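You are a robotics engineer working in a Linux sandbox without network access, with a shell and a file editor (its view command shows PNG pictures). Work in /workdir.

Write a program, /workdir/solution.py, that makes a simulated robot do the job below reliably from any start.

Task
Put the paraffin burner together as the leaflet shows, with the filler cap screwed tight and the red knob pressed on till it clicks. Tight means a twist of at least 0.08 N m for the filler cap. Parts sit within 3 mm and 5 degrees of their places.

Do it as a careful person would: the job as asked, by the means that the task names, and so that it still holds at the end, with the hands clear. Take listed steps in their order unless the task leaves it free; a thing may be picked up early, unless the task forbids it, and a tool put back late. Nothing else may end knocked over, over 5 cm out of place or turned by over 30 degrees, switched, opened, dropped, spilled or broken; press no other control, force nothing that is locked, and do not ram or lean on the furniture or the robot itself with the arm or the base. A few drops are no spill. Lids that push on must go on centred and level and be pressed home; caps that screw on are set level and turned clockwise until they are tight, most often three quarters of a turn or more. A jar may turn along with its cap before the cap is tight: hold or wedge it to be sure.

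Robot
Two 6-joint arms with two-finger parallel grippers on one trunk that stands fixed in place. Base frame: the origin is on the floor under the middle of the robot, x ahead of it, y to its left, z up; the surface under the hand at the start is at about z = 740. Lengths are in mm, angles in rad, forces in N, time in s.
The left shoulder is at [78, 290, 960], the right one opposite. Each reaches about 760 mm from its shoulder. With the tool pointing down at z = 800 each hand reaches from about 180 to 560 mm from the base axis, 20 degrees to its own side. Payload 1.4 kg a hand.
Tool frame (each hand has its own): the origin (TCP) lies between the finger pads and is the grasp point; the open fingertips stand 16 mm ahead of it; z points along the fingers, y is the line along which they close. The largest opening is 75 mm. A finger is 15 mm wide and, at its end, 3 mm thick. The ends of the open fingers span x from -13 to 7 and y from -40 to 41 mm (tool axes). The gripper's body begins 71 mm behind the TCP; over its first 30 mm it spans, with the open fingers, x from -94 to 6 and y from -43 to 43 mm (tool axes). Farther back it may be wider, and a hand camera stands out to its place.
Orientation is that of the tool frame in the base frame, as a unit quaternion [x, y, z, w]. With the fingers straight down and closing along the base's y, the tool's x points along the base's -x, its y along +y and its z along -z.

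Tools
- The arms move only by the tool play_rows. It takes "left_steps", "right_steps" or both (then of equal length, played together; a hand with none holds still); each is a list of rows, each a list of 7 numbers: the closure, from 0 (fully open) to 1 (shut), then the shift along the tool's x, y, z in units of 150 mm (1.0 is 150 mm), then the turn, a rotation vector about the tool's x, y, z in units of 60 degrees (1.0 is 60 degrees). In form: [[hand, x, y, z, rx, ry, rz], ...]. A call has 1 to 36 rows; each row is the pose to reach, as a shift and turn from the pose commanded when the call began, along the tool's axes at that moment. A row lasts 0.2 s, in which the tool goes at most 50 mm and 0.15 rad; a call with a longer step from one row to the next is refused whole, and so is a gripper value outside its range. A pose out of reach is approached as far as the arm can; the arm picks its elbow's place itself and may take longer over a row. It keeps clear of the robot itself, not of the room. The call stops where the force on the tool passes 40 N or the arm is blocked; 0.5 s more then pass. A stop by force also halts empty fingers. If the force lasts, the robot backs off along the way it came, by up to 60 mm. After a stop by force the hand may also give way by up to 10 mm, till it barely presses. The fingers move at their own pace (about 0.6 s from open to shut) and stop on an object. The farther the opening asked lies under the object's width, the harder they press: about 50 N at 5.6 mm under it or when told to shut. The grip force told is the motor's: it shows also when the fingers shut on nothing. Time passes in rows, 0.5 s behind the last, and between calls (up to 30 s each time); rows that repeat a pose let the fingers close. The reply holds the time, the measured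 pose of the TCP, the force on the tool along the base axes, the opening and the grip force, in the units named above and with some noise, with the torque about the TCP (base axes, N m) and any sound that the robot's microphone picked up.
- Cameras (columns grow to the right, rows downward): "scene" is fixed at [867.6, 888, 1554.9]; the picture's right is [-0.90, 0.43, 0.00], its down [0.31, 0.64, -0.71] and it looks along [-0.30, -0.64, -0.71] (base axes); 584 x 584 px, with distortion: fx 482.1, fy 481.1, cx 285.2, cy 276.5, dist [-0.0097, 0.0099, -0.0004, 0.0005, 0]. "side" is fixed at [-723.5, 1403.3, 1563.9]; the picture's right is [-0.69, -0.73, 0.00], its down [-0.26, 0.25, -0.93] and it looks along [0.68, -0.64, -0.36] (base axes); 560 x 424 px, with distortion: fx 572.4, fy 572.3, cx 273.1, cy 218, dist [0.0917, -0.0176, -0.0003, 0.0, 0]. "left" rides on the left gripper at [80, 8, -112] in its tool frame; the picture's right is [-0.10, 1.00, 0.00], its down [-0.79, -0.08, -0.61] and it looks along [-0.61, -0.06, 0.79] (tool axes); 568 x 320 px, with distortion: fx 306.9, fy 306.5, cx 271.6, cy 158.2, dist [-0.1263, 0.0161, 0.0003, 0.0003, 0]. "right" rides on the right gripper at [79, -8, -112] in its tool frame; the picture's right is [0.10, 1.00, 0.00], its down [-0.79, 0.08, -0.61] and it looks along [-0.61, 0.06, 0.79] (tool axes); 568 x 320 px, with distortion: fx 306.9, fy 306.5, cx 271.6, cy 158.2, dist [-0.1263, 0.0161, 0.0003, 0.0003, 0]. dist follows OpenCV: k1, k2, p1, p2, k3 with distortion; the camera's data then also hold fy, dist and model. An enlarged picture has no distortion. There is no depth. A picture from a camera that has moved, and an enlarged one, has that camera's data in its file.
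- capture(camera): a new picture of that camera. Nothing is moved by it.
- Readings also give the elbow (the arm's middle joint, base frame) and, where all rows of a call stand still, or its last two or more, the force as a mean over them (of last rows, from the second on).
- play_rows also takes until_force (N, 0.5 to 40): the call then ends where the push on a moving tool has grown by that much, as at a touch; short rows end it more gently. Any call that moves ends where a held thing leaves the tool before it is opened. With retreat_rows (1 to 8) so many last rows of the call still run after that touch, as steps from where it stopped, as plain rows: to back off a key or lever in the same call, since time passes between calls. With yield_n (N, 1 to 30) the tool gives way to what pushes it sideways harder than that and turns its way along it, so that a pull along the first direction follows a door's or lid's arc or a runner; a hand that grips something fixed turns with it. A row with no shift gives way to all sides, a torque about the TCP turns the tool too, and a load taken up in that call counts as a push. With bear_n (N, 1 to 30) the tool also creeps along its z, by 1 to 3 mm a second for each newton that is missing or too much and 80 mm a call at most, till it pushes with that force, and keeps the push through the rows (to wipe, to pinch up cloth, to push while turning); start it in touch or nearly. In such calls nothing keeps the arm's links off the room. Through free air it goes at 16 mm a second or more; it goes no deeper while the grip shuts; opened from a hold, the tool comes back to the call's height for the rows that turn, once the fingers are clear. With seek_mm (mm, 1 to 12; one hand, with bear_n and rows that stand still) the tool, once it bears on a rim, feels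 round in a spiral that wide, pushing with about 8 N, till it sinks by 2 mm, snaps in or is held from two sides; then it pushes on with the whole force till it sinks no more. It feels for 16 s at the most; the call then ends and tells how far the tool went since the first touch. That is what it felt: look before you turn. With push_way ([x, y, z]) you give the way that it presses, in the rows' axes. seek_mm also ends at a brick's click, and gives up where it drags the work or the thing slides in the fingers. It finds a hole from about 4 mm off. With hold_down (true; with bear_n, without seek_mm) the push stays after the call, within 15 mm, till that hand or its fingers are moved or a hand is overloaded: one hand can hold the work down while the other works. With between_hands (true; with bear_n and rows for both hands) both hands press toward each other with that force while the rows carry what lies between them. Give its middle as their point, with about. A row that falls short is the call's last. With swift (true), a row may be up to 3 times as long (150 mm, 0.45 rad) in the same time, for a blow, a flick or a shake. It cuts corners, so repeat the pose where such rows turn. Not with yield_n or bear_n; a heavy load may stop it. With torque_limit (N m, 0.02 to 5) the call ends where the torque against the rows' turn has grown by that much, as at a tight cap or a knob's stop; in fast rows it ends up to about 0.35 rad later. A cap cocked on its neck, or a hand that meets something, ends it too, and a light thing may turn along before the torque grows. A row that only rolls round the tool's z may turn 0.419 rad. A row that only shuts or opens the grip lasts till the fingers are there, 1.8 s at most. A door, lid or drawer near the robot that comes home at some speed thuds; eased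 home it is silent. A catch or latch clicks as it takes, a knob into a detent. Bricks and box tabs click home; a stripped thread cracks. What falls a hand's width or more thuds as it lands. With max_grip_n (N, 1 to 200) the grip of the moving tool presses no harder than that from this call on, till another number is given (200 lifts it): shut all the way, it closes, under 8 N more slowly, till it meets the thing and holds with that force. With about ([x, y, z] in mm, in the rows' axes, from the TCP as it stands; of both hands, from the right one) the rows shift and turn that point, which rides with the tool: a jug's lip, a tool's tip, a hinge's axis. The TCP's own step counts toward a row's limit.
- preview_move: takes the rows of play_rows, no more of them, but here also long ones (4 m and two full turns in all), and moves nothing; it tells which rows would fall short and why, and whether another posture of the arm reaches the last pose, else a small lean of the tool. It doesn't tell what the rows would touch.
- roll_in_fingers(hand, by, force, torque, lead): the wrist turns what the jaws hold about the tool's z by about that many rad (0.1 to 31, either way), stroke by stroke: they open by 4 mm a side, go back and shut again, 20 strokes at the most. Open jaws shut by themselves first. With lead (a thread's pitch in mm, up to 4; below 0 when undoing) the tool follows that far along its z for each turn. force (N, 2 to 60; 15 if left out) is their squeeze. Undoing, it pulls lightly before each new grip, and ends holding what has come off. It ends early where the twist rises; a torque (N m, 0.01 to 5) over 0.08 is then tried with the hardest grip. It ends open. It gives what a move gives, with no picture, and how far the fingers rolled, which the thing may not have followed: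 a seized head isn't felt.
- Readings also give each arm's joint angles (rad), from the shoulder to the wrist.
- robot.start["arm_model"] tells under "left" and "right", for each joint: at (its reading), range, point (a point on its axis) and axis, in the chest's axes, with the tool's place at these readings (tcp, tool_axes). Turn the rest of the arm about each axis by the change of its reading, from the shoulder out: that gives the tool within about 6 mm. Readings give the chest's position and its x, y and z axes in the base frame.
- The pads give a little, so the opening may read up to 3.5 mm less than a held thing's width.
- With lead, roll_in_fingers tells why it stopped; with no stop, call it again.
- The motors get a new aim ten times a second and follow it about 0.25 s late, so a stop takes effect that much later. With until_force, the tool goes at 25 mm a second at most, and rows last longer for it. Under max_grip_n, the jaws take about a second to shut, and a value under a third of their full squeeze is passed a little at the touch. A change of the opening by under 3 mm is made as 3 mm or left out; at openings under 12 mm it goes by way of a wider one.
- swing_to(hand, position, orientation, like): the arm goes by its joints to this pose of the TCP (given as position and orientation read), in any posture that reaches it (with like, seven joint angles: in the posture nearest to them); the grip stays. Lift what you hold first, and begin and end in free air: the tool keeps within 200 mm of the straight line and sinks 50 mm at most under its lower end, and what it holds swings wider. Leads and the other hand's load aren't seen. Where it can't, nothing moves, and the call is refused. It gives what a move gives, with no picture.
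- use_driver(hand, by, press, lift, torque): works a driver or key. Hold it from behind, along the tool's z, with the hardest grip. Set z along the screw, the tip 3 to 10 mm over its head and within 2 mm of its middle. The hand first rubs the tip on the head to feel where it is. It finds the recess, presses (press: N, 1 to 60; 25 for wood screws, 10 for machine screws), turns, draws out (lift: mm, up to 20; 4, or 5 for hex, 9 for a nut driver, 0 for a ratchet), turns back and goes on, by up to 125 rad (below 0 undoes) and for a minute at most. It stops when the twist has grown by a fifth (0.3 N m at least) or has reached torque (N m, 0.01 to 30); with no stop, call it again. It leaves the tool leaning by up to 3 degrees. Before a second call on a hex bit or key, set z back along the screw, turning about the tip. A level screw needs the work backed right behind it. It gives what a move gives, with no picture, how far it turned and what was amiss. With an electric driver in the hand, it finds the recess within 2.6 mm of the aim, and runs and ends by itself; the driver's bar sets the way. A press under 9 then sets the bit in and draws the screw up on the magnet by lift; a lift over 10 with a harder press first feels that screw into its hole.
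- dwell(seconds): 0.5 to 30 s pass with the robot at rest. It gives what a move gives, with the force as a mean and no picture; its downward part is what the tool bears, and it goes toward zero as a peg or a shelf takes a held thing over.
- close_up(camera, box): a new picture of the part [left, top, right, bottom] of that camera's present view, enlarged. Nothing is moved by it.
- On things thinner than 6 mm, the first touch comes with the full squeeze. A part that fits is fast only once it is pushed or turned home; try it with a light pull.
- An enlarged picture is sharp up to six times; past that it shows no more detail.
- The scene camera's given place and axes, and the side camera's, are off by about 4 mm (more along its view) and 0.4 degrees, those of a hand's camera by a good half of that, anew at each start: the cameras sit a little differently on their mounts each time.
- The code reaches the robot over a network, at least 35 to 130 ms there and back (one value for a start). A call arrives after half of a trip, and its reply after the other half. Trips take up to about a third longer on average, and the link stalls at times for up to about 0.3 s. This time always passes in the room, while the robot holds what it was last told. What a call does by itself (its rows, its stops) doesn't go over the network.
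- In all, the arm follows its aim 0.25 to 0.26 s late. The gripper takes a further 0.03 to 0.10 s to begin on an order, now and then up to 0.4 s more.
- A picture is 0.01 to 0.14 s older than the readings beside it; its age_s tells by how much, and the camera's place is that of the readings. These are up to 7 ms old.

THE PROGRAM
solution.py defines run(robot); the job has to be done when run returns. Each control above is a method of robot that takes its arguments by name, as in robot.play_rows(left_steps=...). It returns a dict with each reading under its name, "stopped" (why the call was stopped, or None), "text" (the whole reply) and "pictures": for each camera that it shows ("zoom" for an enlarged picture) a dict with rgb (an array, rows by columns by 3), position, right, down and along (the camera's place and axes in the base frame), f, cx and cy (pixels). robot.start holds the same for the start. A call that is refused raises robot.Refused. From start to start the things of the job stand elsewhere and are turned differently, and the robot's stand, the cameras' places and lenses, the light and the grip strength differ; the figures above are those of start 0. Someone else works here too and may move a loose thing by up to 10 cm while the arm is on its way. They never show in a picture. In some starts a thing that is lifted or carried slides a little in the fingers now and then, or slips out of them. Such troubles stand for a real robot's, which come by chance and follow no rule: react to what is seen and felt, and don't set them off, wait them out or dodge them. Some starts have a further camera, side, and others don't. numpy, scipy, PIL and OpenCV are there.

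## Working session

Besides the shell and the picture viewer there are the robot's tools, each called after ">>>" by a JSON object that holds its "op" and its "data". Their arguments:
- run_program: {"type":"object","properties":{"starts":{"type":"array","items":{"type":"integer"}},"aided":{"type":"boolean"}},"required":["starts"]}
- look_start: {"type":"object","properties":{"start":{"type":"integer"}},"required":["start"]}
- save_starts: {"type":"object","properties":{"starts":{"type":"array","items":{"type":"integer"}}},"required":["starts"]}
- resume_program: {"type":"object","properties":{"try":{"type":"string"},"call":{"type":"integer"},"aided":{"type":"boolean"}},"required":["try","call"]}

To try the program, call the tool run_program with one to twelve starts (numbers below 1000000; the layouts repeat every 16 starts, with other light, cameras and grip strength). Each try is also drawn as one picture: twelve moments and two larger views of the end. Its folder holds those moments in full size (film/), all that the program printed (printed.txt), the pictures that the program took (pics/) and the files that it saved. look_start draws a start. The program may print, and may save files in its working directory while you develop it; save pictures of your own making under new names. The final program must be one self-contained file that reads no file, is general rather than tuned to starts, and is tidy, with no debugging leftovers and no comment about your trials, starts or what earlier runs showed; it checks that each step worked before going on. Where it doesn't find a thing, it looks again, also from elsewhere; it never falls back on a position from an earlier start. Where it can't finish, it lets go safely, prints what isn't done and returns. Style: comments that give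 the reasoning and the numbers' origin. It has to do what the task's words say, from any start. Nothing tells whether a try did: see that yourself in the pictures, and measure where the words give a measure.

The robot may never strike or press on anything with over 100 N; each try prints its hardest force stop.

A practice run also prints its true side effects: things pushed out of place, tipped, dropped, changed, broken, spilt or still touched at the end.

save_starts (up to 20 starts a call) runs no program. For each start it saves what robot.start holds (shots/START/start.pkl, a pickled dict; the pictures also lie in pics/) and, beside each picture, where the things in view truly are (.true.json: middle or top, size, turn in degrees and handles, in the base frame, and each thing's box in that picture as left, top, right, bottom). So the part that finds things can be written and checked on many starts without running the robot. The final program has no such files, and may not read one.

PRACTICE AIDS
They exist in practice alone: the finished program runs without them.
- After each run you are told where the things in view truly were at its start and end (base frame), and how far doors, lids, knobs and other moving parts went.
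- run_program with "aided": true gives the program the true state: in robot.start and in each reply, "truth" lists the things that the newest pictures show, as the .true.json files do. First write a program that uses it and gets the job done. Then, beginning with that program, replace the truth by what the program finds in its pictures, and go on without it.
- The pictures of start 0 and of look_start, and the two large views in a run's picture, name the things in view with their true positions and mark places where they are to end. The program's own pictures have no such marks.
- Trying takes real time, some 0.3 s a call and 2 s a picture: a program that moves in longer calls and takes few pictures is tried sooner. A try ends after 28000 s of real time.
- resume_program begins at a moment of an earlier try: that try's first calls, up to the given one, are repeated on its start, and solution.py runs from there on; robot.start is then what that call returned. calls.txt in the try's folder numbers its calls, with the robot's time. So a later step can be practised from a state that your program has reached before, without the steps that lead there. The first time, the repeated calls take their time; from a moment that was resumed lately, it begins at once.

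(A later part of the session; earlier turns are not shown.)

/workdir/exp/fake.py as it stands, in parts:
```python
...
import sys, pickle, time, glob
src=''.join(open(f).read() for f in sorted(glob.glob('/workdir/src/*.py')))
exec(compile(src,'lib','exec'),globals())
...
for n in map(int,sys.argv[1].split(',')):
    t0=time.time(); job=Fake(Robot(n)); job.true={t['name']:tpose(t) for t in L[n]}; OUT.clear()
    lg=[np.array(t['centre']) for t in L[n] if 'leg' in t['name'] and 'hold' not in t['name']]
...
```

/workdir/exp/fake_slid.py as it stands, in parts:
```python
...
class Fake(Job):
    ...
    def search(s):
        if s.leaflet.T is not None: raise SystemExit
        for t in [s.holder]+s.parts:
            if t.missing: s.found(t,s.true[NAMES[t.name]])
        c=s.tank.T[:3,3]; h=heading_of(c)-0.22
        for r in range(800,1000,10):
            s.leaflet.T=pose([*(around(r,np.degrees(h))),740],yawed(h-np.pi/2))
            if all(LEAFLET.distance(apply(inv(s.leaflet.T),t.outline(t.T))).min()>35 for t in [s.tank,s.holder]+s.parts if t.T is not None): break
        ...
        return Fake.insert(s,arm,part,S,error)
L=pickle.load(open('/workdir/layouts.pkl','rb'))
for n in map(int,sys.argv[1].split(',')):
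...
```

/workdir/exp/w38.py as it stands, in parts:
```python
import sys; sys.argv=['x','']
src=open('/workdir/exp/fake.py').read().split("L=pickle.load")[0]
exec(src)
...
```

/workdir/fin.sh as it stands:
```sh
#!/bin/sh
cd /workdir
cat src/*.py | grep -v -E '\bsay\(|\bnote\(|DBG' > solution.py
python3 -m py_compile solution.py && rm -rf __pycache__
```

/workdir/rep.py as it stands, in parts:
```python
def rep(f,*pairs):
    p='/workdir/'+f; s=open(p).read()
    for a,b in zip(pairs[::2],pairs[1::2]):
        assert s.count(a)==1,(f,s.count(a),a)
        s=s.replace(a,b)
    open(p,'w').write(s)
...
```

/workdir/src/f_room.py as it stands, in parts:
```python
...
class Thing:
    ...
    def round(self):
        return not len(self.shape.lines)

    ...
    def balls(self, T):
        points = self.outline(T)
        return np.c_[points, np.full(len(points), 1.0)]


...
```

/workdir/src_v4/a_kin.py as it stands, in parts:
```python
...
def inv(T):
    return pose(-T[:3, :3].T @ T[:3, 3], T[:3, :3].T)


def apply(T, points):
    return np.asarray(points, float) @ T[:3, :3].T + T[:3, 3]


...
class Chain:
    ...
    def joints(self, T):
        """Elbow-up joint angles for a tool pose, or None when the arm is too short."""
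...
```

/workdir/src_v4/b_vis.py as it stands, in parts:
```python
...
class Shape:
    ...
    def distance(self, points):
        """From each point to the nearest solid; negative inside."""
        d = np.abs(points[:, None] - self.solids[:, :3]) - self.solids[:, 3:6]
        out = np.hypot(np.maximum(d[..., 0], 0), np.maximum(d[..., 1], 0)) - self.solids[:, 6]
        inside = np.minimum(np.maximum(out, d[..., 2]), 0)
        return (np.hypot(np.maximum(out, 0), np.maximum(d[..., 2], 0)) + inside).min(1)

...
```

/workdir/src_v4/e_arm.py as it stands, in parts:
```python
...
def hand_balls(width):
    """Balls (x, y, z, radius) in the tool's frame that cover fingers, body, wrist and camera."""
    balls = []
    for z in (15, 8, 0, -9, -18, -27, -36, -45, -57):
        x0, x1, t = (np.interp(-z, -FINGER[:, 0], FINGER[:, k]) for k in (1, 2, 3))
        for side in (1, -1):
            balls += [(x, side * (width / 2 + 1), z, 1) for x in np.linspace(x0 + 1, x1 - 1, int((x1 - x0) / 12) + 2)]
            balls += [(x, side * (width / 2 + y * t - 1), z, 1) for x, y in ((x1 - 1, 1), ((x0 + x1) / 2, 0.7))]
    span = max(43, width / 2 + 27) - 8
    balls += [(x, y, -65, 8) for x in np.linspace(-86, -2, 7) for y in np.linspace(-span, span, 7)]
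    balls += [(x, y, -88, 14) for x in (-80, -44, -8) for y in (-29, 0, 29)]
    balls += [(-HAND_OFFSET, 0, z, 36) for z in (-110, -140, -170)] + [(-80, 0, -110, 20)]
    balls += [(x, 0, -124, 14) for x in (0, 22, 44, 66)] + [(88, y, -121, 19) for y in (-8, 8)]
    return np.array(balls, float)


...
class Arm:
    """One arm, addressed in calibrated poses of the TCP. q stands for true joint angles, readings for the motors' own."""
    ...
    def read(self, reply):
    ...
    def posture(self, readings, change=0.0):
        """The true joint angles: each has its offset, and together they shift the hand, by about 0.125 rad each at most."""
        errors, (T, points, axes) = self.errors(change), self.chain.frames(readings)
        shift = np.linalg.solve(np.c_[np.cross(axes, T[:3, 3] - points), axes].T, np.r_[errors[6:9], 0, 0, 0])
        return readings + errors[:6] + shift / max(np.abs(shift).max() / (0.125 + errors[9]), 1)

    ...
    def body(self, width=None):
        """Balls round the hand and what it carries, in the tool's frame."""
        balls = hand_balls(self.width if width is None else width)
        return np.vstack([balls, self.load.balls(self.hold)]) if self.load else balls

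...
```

```bash
cd /workdir && sed -e "s/^L=pickle.load/class Slid(Fake):\n    n=0\n    def insert(s,arm,part,S,error):\n        if part.shape is COLLAR and not s.n:\n            s.n=1; arm.hold=arm.hold@pose([0,0,14.]); return False\n        return Fake.insert(s,arm,part,S,error)\nL=pickle.load/" -e "s/job=Fake(/job=Slid(/" exp/fake.py > exp/fake_slid.py
(OMP_NUM_THREADS=1 timeout 500 python3 exp/fake.py 4,7,8,9 > v/f1.txt 2>&1 &) ; OMP_NUM_THREADS=1 timeout 500 python3 exp/fake_slid.py 8,7,0,4 2>&1 | cut -c1-700; sleep 5; cut -c1-500 v/f1.txt
```

```text
== layout 8 done cpu 69 s, robot 1272 s  |knob 6.7 l 28 |filler cap 5.1 l 0 screw l10/23 |wick 4.8 r 44 |collar 9.8 r 52 !the collar won't go into its place ->[350 90][ 0 51 0] |collar 5.6 l 20 |narrow tube 4.5 r 44 |wide tube 1.9 l 28 |jacket 3.2 l 28 |spreader 8.9 l 20 |leg 4.7 l 52 |leg 2.5 r 36 |leg 4.4 r 52 |pot stand 6.9 l 20
== layout 7 done cpu 67 s, robot 1375 s  |knob 6.5 l 36 |filler cap 7.4 l 28 screw l28/7 |wick 6.9 r 52 |collar 8.2 l 44 !the collar won't go into its place ->[440 270][ 0 43 0] |collar 8.1 l 20 |narrow tube 6.7 r 60 |wide tube 2.7 l 36 |jacket 7.6 r 60 |spreader 9.1 l 28 |leg 3.6 l 44 |leg 4.5 l 52 |leg 3.3 r 44 |pot stand 7.9 l 20
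== layout 0 done cpu 76 s, robot 1319 s  |knob 3.6 l 0 |filler cap 5.3 l 10 screw l0/25 |wick 2.9 l 20 |collar 5.7 l 20 !the collar won't go into its place ->[350 0][ 0 19 0] |collar 6.9 l 10 |narrow tube 6.5 l 60 |wide tube 1.4 l 20 |jacket 11.0 r 68 |spreader 9.1 l 28 |leg 3.4 l 44 NOFACE NOFACE NOFACE |leg 4.5 l 52 NOFACE NOFACE NOFACE |leg 6.3 r 60 |pot stand 7.2 l 20
== layout 4 done cpu 70 s, robot 1350 s  |knob 3.4 l 0 |filler cap 5.8 l 10 screw l10/23 |wick 1.8 l 0 |collar 10.4 l 44 !the collar won't go into its place ->[320 30][ 0 44 -15] |collar 6.4 l 0 |narrow tube 0.9 l 10 |wide tube 1.7 l 20 |jacket 6.1 r 52 |spreader 6.5 l 10 |leg 3.6 r 44 |leg 6.0 l 60 |leg 2.8 r 36 |pot stand 6.3 l 10
== layout 4 done cpu 59 s, robot 1240 s  |knob 3.4 l 0 |filler cap 5.8 l 10 screw l10/23 |wick 1.8 l 0 |collar 10.4 l 44 |narrow tube 0.9 l 10 |wide tube 1.7 l 20 |jacket 6.1 r 52 |spreader 6.5 l 10 |leg 3.6 r 44 |leg 6.0 l 60 |leg 2.8 r 36 |pot stand 6.3 l 10
== layout 7 done cpu 55 s, robot 1274 s  |knob 6.5 l 36 |filler cap 7.4 l 28 screw l28/7 |wick 6.9 r 52 |collar 8.2 l 44 |narrow tube 6.7 r 60 |wide tube 2.7 l 36 |jacket 7.6 r 60 |spreader 9.1 l 28 |leg 3.6 l 44 |leg 4.5 l 52 |leg 3.3 r 44 |pot stand 7.9 l 20
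== layout 8 done cpu 52 s, robot 1179 s  |knob 6.7 l 28 |filler cap 5.1 l 0 screw l10/23 |wick 4.8 r 44 |collar 9.8 r 52 |narrow tube 4.5 r 44 |wide tube 1.9 l 28 |jacket 3.2 l 28 |spreader 8.9 l 20 |leg 4.7 l 52 |leg 2.5 r 36 |leg 4.4 r 52 |pot stand 6.9 l 20
== layout 9 done cpu 69 s, robot 1324 s  |knob 5.1 l 20 |filler cap 5.4 l 10 screw l0/25 |wick 2.3 l 20 |collar 28.7 r 58 (direct inf) ->[380 210][ 0 58 0] |collar 5.7 l 20 |narrow tube 1.3 l 20 |wide tube 2.0 l 28 |jacket 12.9 r 52 (direct 13) ->[380 90][ 0 52 0] |jacket 3.2 l 28 |spreader 9.0 l 28 |leg 2.9 l 36 |leg 3.3 l 44 |leg 4.4 l 52 |pot stand 6.5 l 20
```

```bash
cd /workdir && grep -a -n -E '^\[ *(29[0-9]|3[0-7][0-9])\|' runs/026_start152/log.txt | cut -c1-170 | head -40; ls runs/026_start152/film | head -20
```

```text
44:[  298| 889  143] #22 see knob 0.63 114 0.55 [0.19 0.06 0.36] 30
45:[  298| 893  145] plan knob 6.46 left 28.0 direct takes 3.18 mounts 1.63 direct 6.46
46:[  311| 902  145] #23 see knob 0.68 114 0.64 [-0.85 -0.99  0.68] 20
47:[  311| 904  146] #24 see wide tube 0.6 243 0.35 [-0.76  1.4   0.2 ] 20
48:[  316| 909  146] #25 see knob 0.74 111 0.61 [-0.4  -0.76 -0.48] 10
49:[  316| 909  146] grasp miss [-14.64   1.67 -55.82  -0.23  -0.48   0.41]
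50:[  320| 912  146]       settle [0.08 0.49 0.25] lag [ 1.68 -0.22  2.33 -3.41  0.3  -0.47]
51:[  324| 915  146]       settle [ 0.15  0.11 -0.14] lag [1.97 0.05 0.01 1.1  0.81 1.7 ]
52:[  324| 916  146] #26 see knob 0.77 102 1.4 [-0.21  0.62 -0.19] 5
53:[  324| 916  146] grasp miss [-0.95 -0.23  0.49 -0.14 -0.09  0.17]
54:[  326| 918  146] width 24.9 33.2 [-0.49 -0.25  0.2  -0.09 -0.11  0.16]
55:[  338| 932  148] #27 cal 0.68 801
56:[  338| 933  148] tank [532.23 111.15 739.98] -0.93 [0, 0, 0, 0, 0, 0, 0, 0, 0, 0, 0, 0] 26.06
57:[  367| 969  151] #28 sight knob 0.66 -704 [-0.46 -1.3   0.34] 0.63 -1114 [-0.84  1.28 -0.28] | part 0.66 88 dhold [-0.28 -0.13 -0.06  0.08 -0.11 -0.  ]
58:[  367| 969  151]     off [-0.56  1.28 22.86] tilt [-0.17 -0.05] sd [0.24 0.23 0.16 0.57 0.66 0.01]
59:[  371| 973  151]       settle [-2.44  0.74 -6.7 ] lag [-0.5  -3.84 -3.94 -1.41  0.02  0.73]
60:[  374| 976  151]       settle [ 2.1  -0.99  3.5 ] lag [ 0.08 -1.48  2.99 -1.8   1.31 -0.8 ]
61:[  378| 979  151]       settle [-0.4   0.08 -1.05] lag [-0.78 -3.   -3.73  0.9  -0.63 -0.56]
62:[  378| 982  152] #29 sight knob 0.71 -663 [ 0.01 -0.29  0.55] 0.61 -987 [-0.77  1.44 -0.34] | part 0.72 89 dhold [ 0.07  0.03 -0.08  0.04  0.06  0.  ]
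63:[  378| 982  152]     off [ 0.38 -0.99  4.72] tilt [ 0.14 -0.12] sd [0.21 0.22 0.15 0.55 0.66 0.01]
00_0s.png
01_49s.png
02_115s.png
03_233s.png
04_347s.png
05_486s.png
06_760s.png
07_1055s.png
08_1302s.png
09_1525s.png
10_1881s.png
11_2174s.png
```

```bash
cd /workdir && cat > exp/near.py <<'E'
import sys,re
code=open('/workdir/exp/fake.py').read()
code=code.replace("L=pickle.load","""_play=Arm.play
def play(self,commands,**o):
    t=[p for p in job.parts if p.name==WATCH][0]
    if t.T is not None and not t.placed and not t.done:
        qs=[self.posture(self.chain.joints(T)) for T in commands]
        b=self.balls(qs,self.body(max(self.width,self.opening)))
        d=(t.shape.distance(apply(inv(t.T),b[...,:3].reshape(-1,3)))-b[...,3].ravel()).reshape(len(qs),-1)
        if d.min()<24:
            i,j=np.unravel_index(d.argmin(),d.shape)
            _p('near',self.name,'doing',[p.name for p in job.parts if not p.done][0],'row %d/%d'%(i,len(qs)),'gap %.1f'%d.min(),'ball',apply(inv(commands[i]),b[i,j,:3]).round(),b[i,j,3],'w',self.width,self.opening,'by',[f.name for f in __import__('traceback').extract_stack()[-5:-1]])
    return _play(self,commands,**o)
Arm.play=play
WATCH='wide tube'
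L=pickle.load""")
exec(code)
E
OMP_NUM_THREADS=1 python3 exp/near.py 8 | cut -c1-220
```

```text
near left doing knob row 18/20 gap 21.4 ball [-12. -39.  -0.] 1.0 w 75.0 47.8 by ['take', 'take', 'travel', 'travel']
near left doing knob row 3/16 gap 10.7 ball [-44. -25. -36.] 1.0 w 47.8 47.8 by ['close_in', 'approach', 'settle', 'go']
near left doing knob row 0/13 gap 9.3 ball [-54. -25. -45.] 1.0 w 47.8 47.8 by ['take', 'close_in', 'settle', 'go']
near left doing knob row 0/3 gap 10.7 ball [-54. -25. -45.] 1.0 w 47.8 0 by ['take', 'take', 'close_in', 'fingers']
near left doing knob row 0/5 gap 18.7 ball [-44. -35. -65.] 8.0 w 25.8 0 by ['step', 'take', 'take', 'go']
near left doing wide tube row 3/16 gap 10.7 ball [  4. -37.  15.] 1.0 w 72.8 72.8 by ['close_in', 'approach', 'settle', 'go']
near left doing wide tube row 2/13 gap 10.6 ball [ 4. 37. 15.] 1.0 w 72.8 72.8 by ['take', 'close_in', 'settle', 'go']
near left doing wide tube row 0/3 gap 10.9 ball [ -4. -37.   0.] 1.0 w 72.8 0 by ['take', 'take', 'close_in', 'fingers']
== layout 8 done cpu 52 s, robot 1175 s  |knob 6.7 l 28 |filler cap 5.1 l 0 screw l10/23 |wick 4.8 r 44 |collar 9.8 r 52 |narrow tube 4.5 r 44 |wide tube 1.9 l 28 |jacket 3.2 l 28 |spreader 8.9 l 20 |leg 4.7 l 52 |leg 2.
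```

```bash
cd /workdir && ls runs/037_start184/film runs/035_start168/film | tr '\n' ' ' && python3 -c "
import cv2,glob,numpy as np
fs=sorted(glob.glob('runs/026_start152/film/*.png'))
ims=[cv2.imread(f) for f in fs]; print(ims[0].shape)
a=ims[3].astype(int)
out=[ims[3]]+[np.clip(128+2*(ims[k].astype(int)-a),0,255).astype(np.uint8) for k in (4,5,6)]
cv2.imwrite('v/a.png',np.vstack([np.hstack(out[:2]),np.hstack(out[2:])]))"
```

```text
runs/035_start168/film: 00_0s.png 01_49s.png 02_116s.png 03_212s.png 04_310s.png 05_495s.png 06_698s.png 07_1081s.png 08_1266s.png 09_1480s.png 10_1830s.png 11_2139s.png  runs/037_start184/film: 00_0s.png 01_47s.png 02_74s.png 03_124s.png 04_213s.png 05_320s.png 06_407s.png 07_568s.png 08_701s.png 09_967s.png 10_1131s.png 11_1265s.png (400, 640, 3)
```

View /workdir/v/a.png

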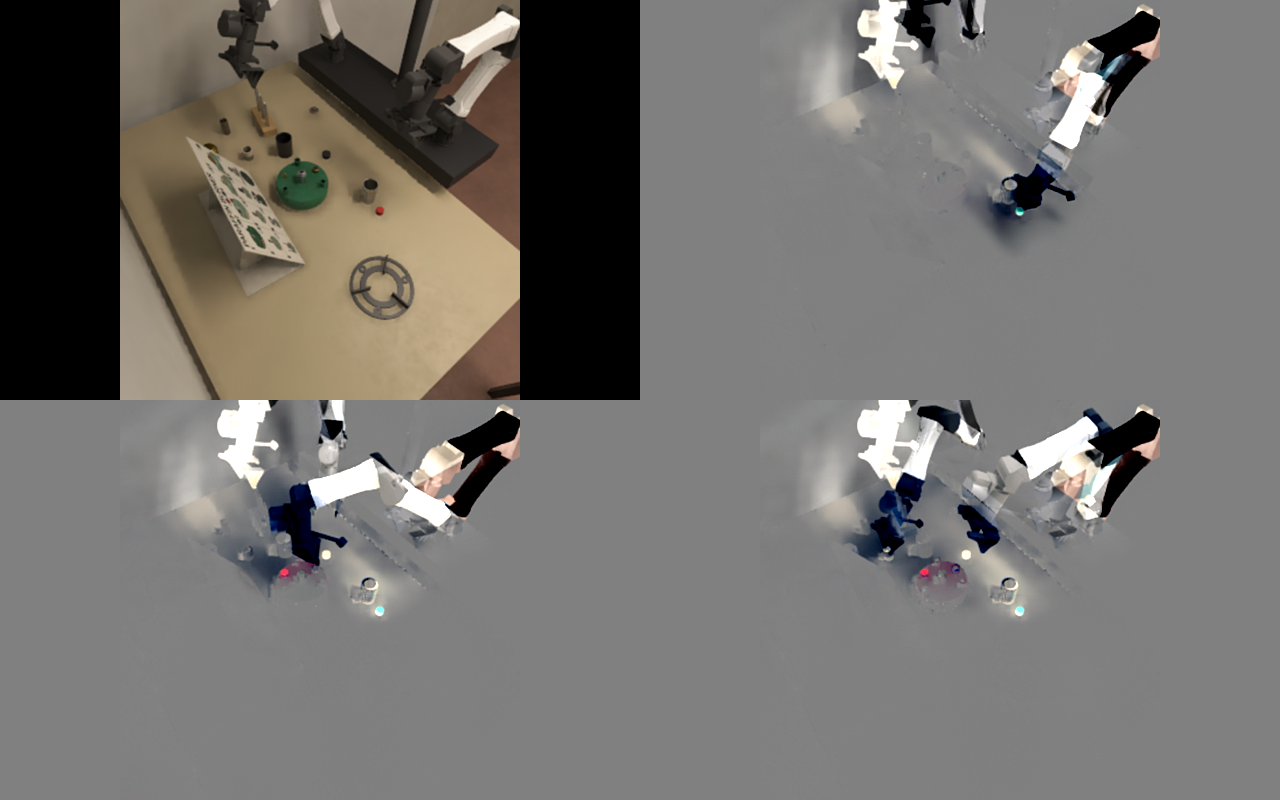

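```bash
cd /workdir && python3 -c "
import cv2,glob,numpy as np
a=cv2.imread('runs/026_start152/film/04_347s.png')[130:240,330:450]
b=cv2.imread('runs/035_start168/film/04_310s.png')[130:240,330:450]
c=cv2.imread('runs/037_start184/film/05_320s.png')[130:240,330:450]
im=np.hstack([cv2.resize(x,None,fx=4,fy=4,interpolation=cv2.INTER_CUBIC) for x in (a,b,c)])
cv2.imwrite('v/a.png',(255*(im/255.)**.6).astype(np.uint8))"
cat > exp/near2.py <<'E'
code=open('/workdir/exp/near.py').read().replace("'w',self.width","'tube top in tool',apply(inv(commands[i])@t.T,[0,0,80]).round(),'axis',(inv(commands[i])@t.T)[:3,2].round(2).tolist(),'w',self.width")
exec(code)
E
OMP_NUM_THREADS=1 timeout 25 python3 -u exp/near2.py 8 | cut -c1-220
```

```text
near left doing knob row 18/20 gap 21.4 ball [-12. -39.  -0.] 1.0 tube top in tool [-50. -59.  20.] axis [-0.47, 0.0, -0.88] w 75.0 47.8 by ['take', 'take', 'travel', 'travel']
near left doing knob row 3/16 gap 10.7 ball [-44. -25. -36.] 1.0 tube top in tool [-59. -58. -28.] axis [-0.46, 0.01, -0.89] w 47.8 47.8 by ['close_in', 'approach', 'settle', 'go']
near left doing knob row 0/13 gap 9.3 ball [-54. -25. -45.] 1.0 tube top in tool [-63. -58. -36.] axis [-0.46, 0.01, -0.89] w 47.8 47.8 by ['take', 'close_in', 'settle', 'go']
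near left doing knob row 0/3 gap 10.7 ball [-54. -25. -45.] 1.0 tube top in tool [-63. -58. -34.] axis [-0.47, -0.0, -0.88] w 47.8 0 by ['take', 'take', 'close_in', 'fingers']
near left doing knob row 0/5 gap 18.7 ball [-44. -35. -65.] 8.0 tube top in tool [-61. -58. -30.] axis [-0.47, -0.0, -0.88] w 25.8 0 by ['step', 'take', 'take', 'go']
```

View /workdir/v/a.png

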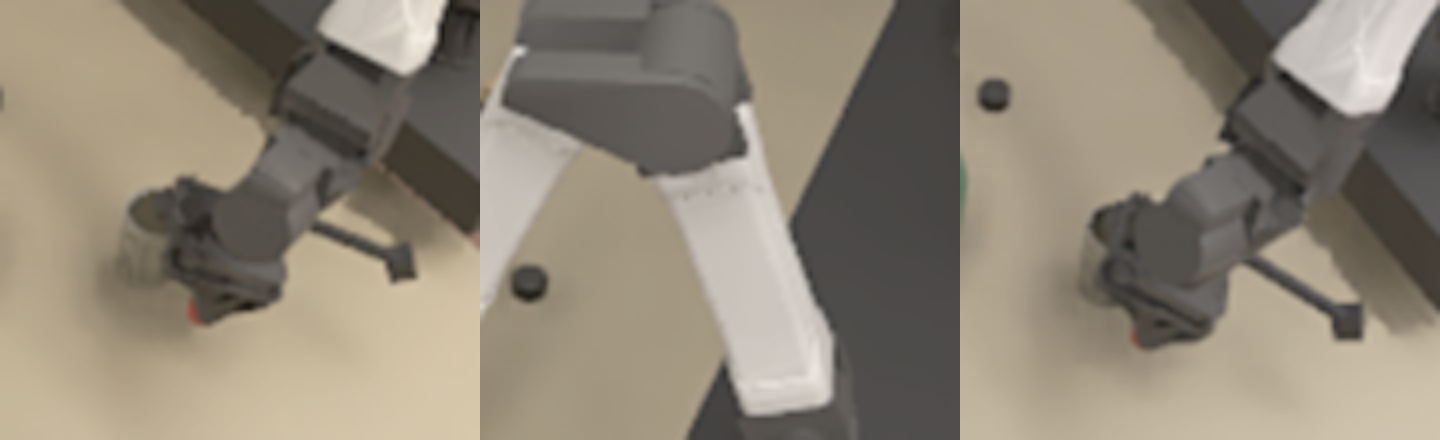

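```bash
cd /workdir && python3 - <<'E'
import cv2,glob,json,numpy as np
fs=sorted(glob.glob('runs/037_start18[0-8]/pics/*_left.png')+glob.glob('runs/037_start18[0-8]/pics/*_right.png'))
print(len(fs))
a=cv2.imread('runs/037_start184/pics/468_zoom.png')[::-1,::-1]
b=cv2.imread('runs/037_start184/pics/467_zoom.png')[::-1,::-1]
c=cv2.imread('start0/pics/000_left.png')[::-1,::-1]
d=cv2.imread('start0/pics/000_right.png')[::-1,::-1]
r=lambda x:cv2.resize(x,(768,432),interpolation=cv2.INTER_CUBIC)
im=np.vstack([np.hstack([r(a),r(b)]),np.hstack([r(c),r(d)])])
cv2.imwrite('v/a.png',(255*(im/255.)**.55).astype(np.uint8))
E
```

```text
353
```

View /workdir/v/a.png

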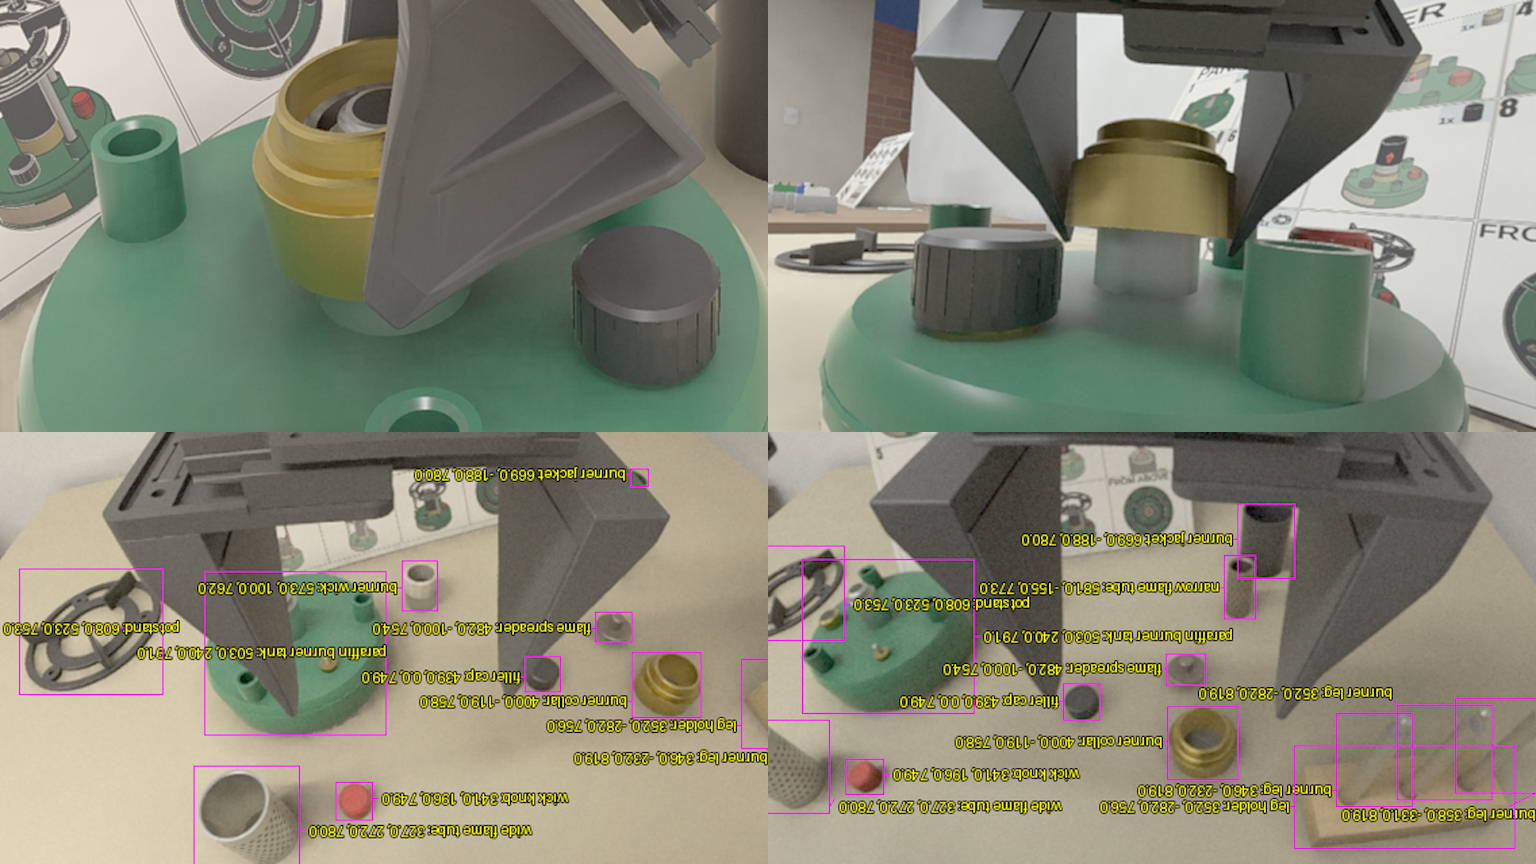

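```bash
cd /workdir && cp -r src src_v5 && sed -e "s#/workdir/src/#/workdir/src_v5/#" exp/fake.py > exp/fake_old.py && python3 - <<'E'
from rep import *
rep('src/e_arm.py',
'''        for side in (1, -1):
            balls += [(x, side * (width / 2 + 1), z, 1) for x in np.linspace(x0 + 1, x1 - 1, int((x1 - x0) / 12) + 2)]
            balls += [(x, side * (width / 2 + y * t - 1), z, 1) for x, y in ((x1 - 1, 1), ((x0 + x1) / 2, 0.7))]
''',
'''        for side in (1, -1):
            balls += [(x, side * (width / 2 + 1), z, 1) for x in np.linspace(x0 + 1, x1 - 1, int((x1 - x0) / 12) + 2)]
            balls += [(x, side * (width / 2 + t - 1), z, 1) for x in np.linspace(x0 + 1, x1 - 1, int((x1 - x0) / 30) + 2)]
''')
E
(OMP_NUM_THREADS=1 python3 exp/fake_old.py 0,1,2,3,5,6,10,11,12,13,14,15 > v/f_old.txt 2>&1 &) ; (OMP_NUM_THREADS=1 python3 exp/fake.py 8,0,1,2,3,4,5,6,7,9,10,11,12,13,14,15 > v/f_new.txt 2>&1 &); sleep 570; cat v/f_new.txt | wc -l
```

```text
8
```

```bash
cd /workdir && for i in $(seq 110); do pgrep -f exp/fake >/dev/null || break; sleep 5; done; cat v/f1.txt >> v/f_old.txt; python3 - <<'E'
def load(f): return {int(l.split()[2]):l.strip().split('|') for l in open(f) if l.startswith('==')}
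a,b=load('v/f_old.txt'),load('v/f_new.txt')
import re
for n in sorted(b):
    print(n,b[n][0][10:])
    if len(a[n])!=len(b[n]): print('   OLD',a[n][1:],'\n   NEW',b[n][1:]); continue
    for x,y in zip(a[n][1:],b[n][1:]):
        c=lambda s:float(re.search(r'\d+\.\d',s).group())
        if re.sub(r'\d+\.\d','',x)!=re.sub(r'\d+\.\d','',y) or abs(c(x)-c(y))>1: print('     ',x,' => ',y)
E
```

```text
0 0 done cpu 65 s, robot 1240 s  
1 1 done cpu 66 s, robot 1316 s  
      leg 8.7 r 10 (direct 12) ->[350 0][ 0 10 0]   =>  leg 9.0 r 28 (direct 12) ->[350 0][ 0 27 0] 
2 2 done cpu 92 s, robot 1377 s  
      wick 12.2 r 20 (direct 17) ->[380 30][ 0 21 0]   =>  wick 12.2 r 20 (direct 23) ->[380 30][ 0 19 0] 
3 3 done cpu 51 s, robot 1291 s  
4 4 done cpu 57 s, robot 1245 s  
5 5 done cpu 75 s, robot 1414 s  
   OLD ['knob 4.7 l 20 ', 'filler cap 7.5 l 28 screw l36/8 ', 'wick 4.4 l 44 ', 'collar 20.4 r 52 (direct inf) ->[410 0][ 0 54 0] ', 'collar 5.8 l 20 ', 'narrow tube 1.7 l 20 ', 'wide tube 2.0 l 28 ', 'jacket 29.6 r 74 (direct inf) ->[380 150][ 0 72 0] ', 'jacket 3.3 l 28 ', 'spreader 8.9 l 28 ', 'leg 6.4 l 60 ', 'leg 7.8 r 68 ', 'leg 9.0 r 20 (direct inf) ->[350 60][ 0 20 0] ', 'leg 1.0 l 10 ', 'pot stand 8.5 l 28'] 
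   NEW ['knob 4.7 l 20 ', 'filler cap 7.5 l 28 screw l36/8 ', 'wick 4.4 l 44 ', 'collar 20.4 r 52 (direct inf) ->[410 0][ 0 52 0] ', 'collar 5.8 l 20 ', 'narrow tube 1.7 l 20 ', 'wide tube 2.0 l 28 ', 'jacket 29.6 r 74 (direct inf) ->[380 150][ 0 75 0] ', 'jacket 3.3 l 28 ', 'spreader 8.9 l 28 ', 'leg 6.4 l 60 ', 'leg 7.8 r 68 ', 'leg 8.1 l 68 NOFACE NOFACE NOFACE ', 'pot stand 8.5 l 28']
6 6 done cpu 59 s, robot 1289 s  
      leg 9.8 r 44 (direct inf) ->[380 90][ 0 44 0]   =>  leg 9.8 r 44 (direct inf) ->[380 90][ 0 43 0] 
7 7 done cpu 54 s, robot 1332 s  
   OLD ['knob 6.5 l 36 ', 'filler cap 7.4 l 28 screw l28/7 ', 'wick 6.9 r 52 ', 'collar 8.2 l 44 ', 'narrow tube 6.7 r 60 ', 'wide tube 2.7 l 36 ', 'jacket 7.6 r 60 ', 'spreader 9.1 l 28 ', 'leg 3.6 l 44 ', 'leg 4.5 l 52 ', 'leg 3.3 r 44 ', 'pot stand 7.9 l 20'] 
   NEW ['knob 6.5 l 36 ', 'filler cap 7.4 l 28 screw l28/7 ', 'wick 6.9 r 52 ', 'collar 8.2 l 44 ', 'narrow tube 6.7 r 60 ', 'wide tube 2.7 l 36 ', 'jacket 7.6 r 60 ', 'spreader 9.1 l 28 ', 'leg 3.6 l 44 ', 'leg 4.5 l 52 ', 'leg 3.3 r 44 ', 'pot stand 7.9 l 20 ->[440 510][ 0 17 0] ', 'pot stand 7.1 l 20']
8 8 done cpu 51 s, robot 1168 s  
9 9 done cpu 71 s, robot 1345 s  
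      collar 28.7 r 58 (direct inf) ->[380 210][ 0 58 0]   =>  collar 28.7 r 58 (direct inf) ->[380 270][ 0 57 0] 
      jacket 12.9 r 52 (direct 13) ->[380 90][ 0 52 0]   =>  jacket 12.9 r 52 (direct 13) ->[380 90][ 0 53 0] 
10 10 done cpu 83 s, robot 1385 s  
      jacket 12.7 r 52 (direct inf) ->[350 90][ 0 51 0]   =>  jacket 12.7 r 52 (direct inf) ->[350 90][ 0 52 0] 
      spreader 19.6 r 28 (direct inf) ->[350 90][ 0 27 0]   =>  spreader 19.6 r 28 (direct inf) ->[350 90][ 0 25 0] 
11 11 done cpu 53 s, robot 1256 s  
12 12 done cpu 49 s, robot 1182 s  
13 13 done cpu 58 s, robot 1191 s  
      leg 4.4 l 52   =>  leg 6.0 r 60 
14 14 done cpu 69 s, robot 1328 s  
      jacket 13.1 r 60 (direct inf) ->[380 60][ 0 59 0]   =>  jacket 13.1 r 60 (direct inf) ->[380 60][ 0 61 0] 
15 15 done cpu 51 s, robot 1214 s  
```

```bash
cd /workdir && (OMP_NUM_THREADS=1 timeout 100 python3 exp/fake.py 7 | cut -c1-400 &) ; OMP_NUM_THREADS=1 timeout 100 python3 -u exp/near2.py 8 | cut -c1-200; sleep 8
```

```text
near left doing knob row 3/16 gap 17.8 ball [-44. -25. -36.] 1.0 tube top in tool [-83. -28. -16.] axis [-0.45, 0.0, -0.89] w 47.8 47.8 by ['close_in', 'approach', 'settle', 'go']
near left doing knob row 0/13 gap 13.4 ball [-54. -25. -45.] 1.0 tube top in tool [-87. -28. -23.] axis [-0.45, 0.0, -0.89] w 47.8 47.8 by ['take', 'close_in', 'settle', 'go']
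near left doing knob row 0/3 gap 14.8 ball [-54. -25. -45.] 1.0 tube top in tool [-87. -28. -21.] axis [-0.47, -0.0, -0.88] w 47.8 0 by ['take', 'take', 'close_in', 'fingers']
near left doing knob row 0/5 gap 17.7 ball [-54. -37. -45.] 1.0 tube top in tool [-85. -28. -17.] axis [-0.47, -0.0, -0.88] w 25.8 0 by ['step', 'take', 'take', 'go']
near left doing knob row 0/48 gap 22.4 ball [-34. -28. -27.] 1.0 tube top in tool [-68. -39.   4.] axis [-0.47, 0.0, -0.88] w 25.8 0 by ['step', 'mount', 'travel', 'travel']
near left doing wide tube row 3/16 gap 10.7 ball [  4. -37.  15.] 1.0 tube top in tool [-7.  0. -5.] axis [-0.47, 0.02, -0.88] w 72.8 72.8 by ['close_in', 'approach', 'settle', 'go']
near left doing wide tube row 2/13 gap 10.6 ball [ 4. 37. 15.] 1.0 tube top in tool [-11.  -0. -12.] axis [-0.47, -0.02, -0.88] w 72.8 72.8 by ['take', 'close_in', 'settle', 'go']
near left doing wide tube row 0/3 gap 10.9 ball [ -4. -37.   0.] 1.0 tube top in tool [-10.  -0. -13.] axis [-0.47, -0.0, -0.88] w 72.8 0 by ['take', 'take', 'close_in', 'fingers']
== layout 8 done cpu 54 s, robot 1168 s  |knob 7.4 l 28 |filler cap 5.2 l 0 screw l10/23 |wick 4.8 r 44 |collar 9.8 r 52 |narrow tube 4.5 r 44 |wide tube 1.9 l 28 |jacket 3.2 l 28 |spreader 8.9 l 20 |
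== layout 7 done cpu 56 s, robot 1267 s  |knob 6.5 l 36 |filler cap 7.4 l 28 screw l28/7 |wick 6.9 r 52 |collar 8.2 l 44 |narrow tube 6.7 r 60 |wide tube 2.7 l 36 |jacket 7.6 r 60 |spreader 9.1 l 28 |leg 3.6 l 44 |leg 4.5 l 52 |leg 3.3 r 44 |pot stand 7.9 l 20
```

```bash
cd /workdir && ./fin.sh && awk 'length>132' solution.py; cp solution.py final_v3.py; diff final_v2.py final_v3.py
```

```text
744c744
<             balls += [(x, side * (width / 2 + y * t - 1), z, 1) for x, y in ((x1 - 1, 1), ((x0 + x1) / 2, 0.7))]
---
>             balls += [(x, side * (width / 2 + t - 1), z, 1) for x in np.linspace(x0 + 1, x1 - 1, int((x1 - x0) / 30) + 2)]
1033c1033
<         self.placed = self.done = False       # let go of on its seat; checked there
---
>         self.placed = self.released = self.done = False       # let go of on its seat, just now and ever; checked there
1826,1827c1826,1830
<         choices = [(onward + cost, P) for onward, S in spots if onward < dearest
<                    for cost, P in [self.standing(arm, part, arm.hold, S)] if onward + cost < dearest]
---
>         for gap in (0, 8, 16):        # with the fingertips slid past its foot, it has to be let go of just over the table
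>             choices = [(onward + cost, P) for onward, S in spots if onward + gap < dearest
>                        for cost, P in [self.standing(arm, part, arm.hold, raised(S, gap))] if onward + gap + cost < dearest]
>             if choices:
>                 break
1949a1953,1958
>         if part.shape is COLLAR and not part.released:
>             # With 0.5 mm of play it binds on the wick when held 2 degrees askew, and a hard push would jam it there.
>             # Once it is well on, it slides home by itself when the fingers open.
>             self.lower(arm, home, error, lambda z: 7 if z > depth - 4 else 4 if z > 2.5 else 1)
>             error = self.sight(arm, part, 6)
>             return (inv(home) @ error @ arm.T @ arm.hold)[2, 3] < depth - 6
1982c1991
<         part.T, part.placed = self.seat(part), True
---
>         part.T, part.placed, part.released = self.seat(part), True, True
2140c2149
<                     self.set_down(arm, [(0, S) for S in self.spots(arm.load)])
---
>                     self.set_down(arm, [(min(cost, 99), S) for cost, S in self.relays(arm.load)])
```

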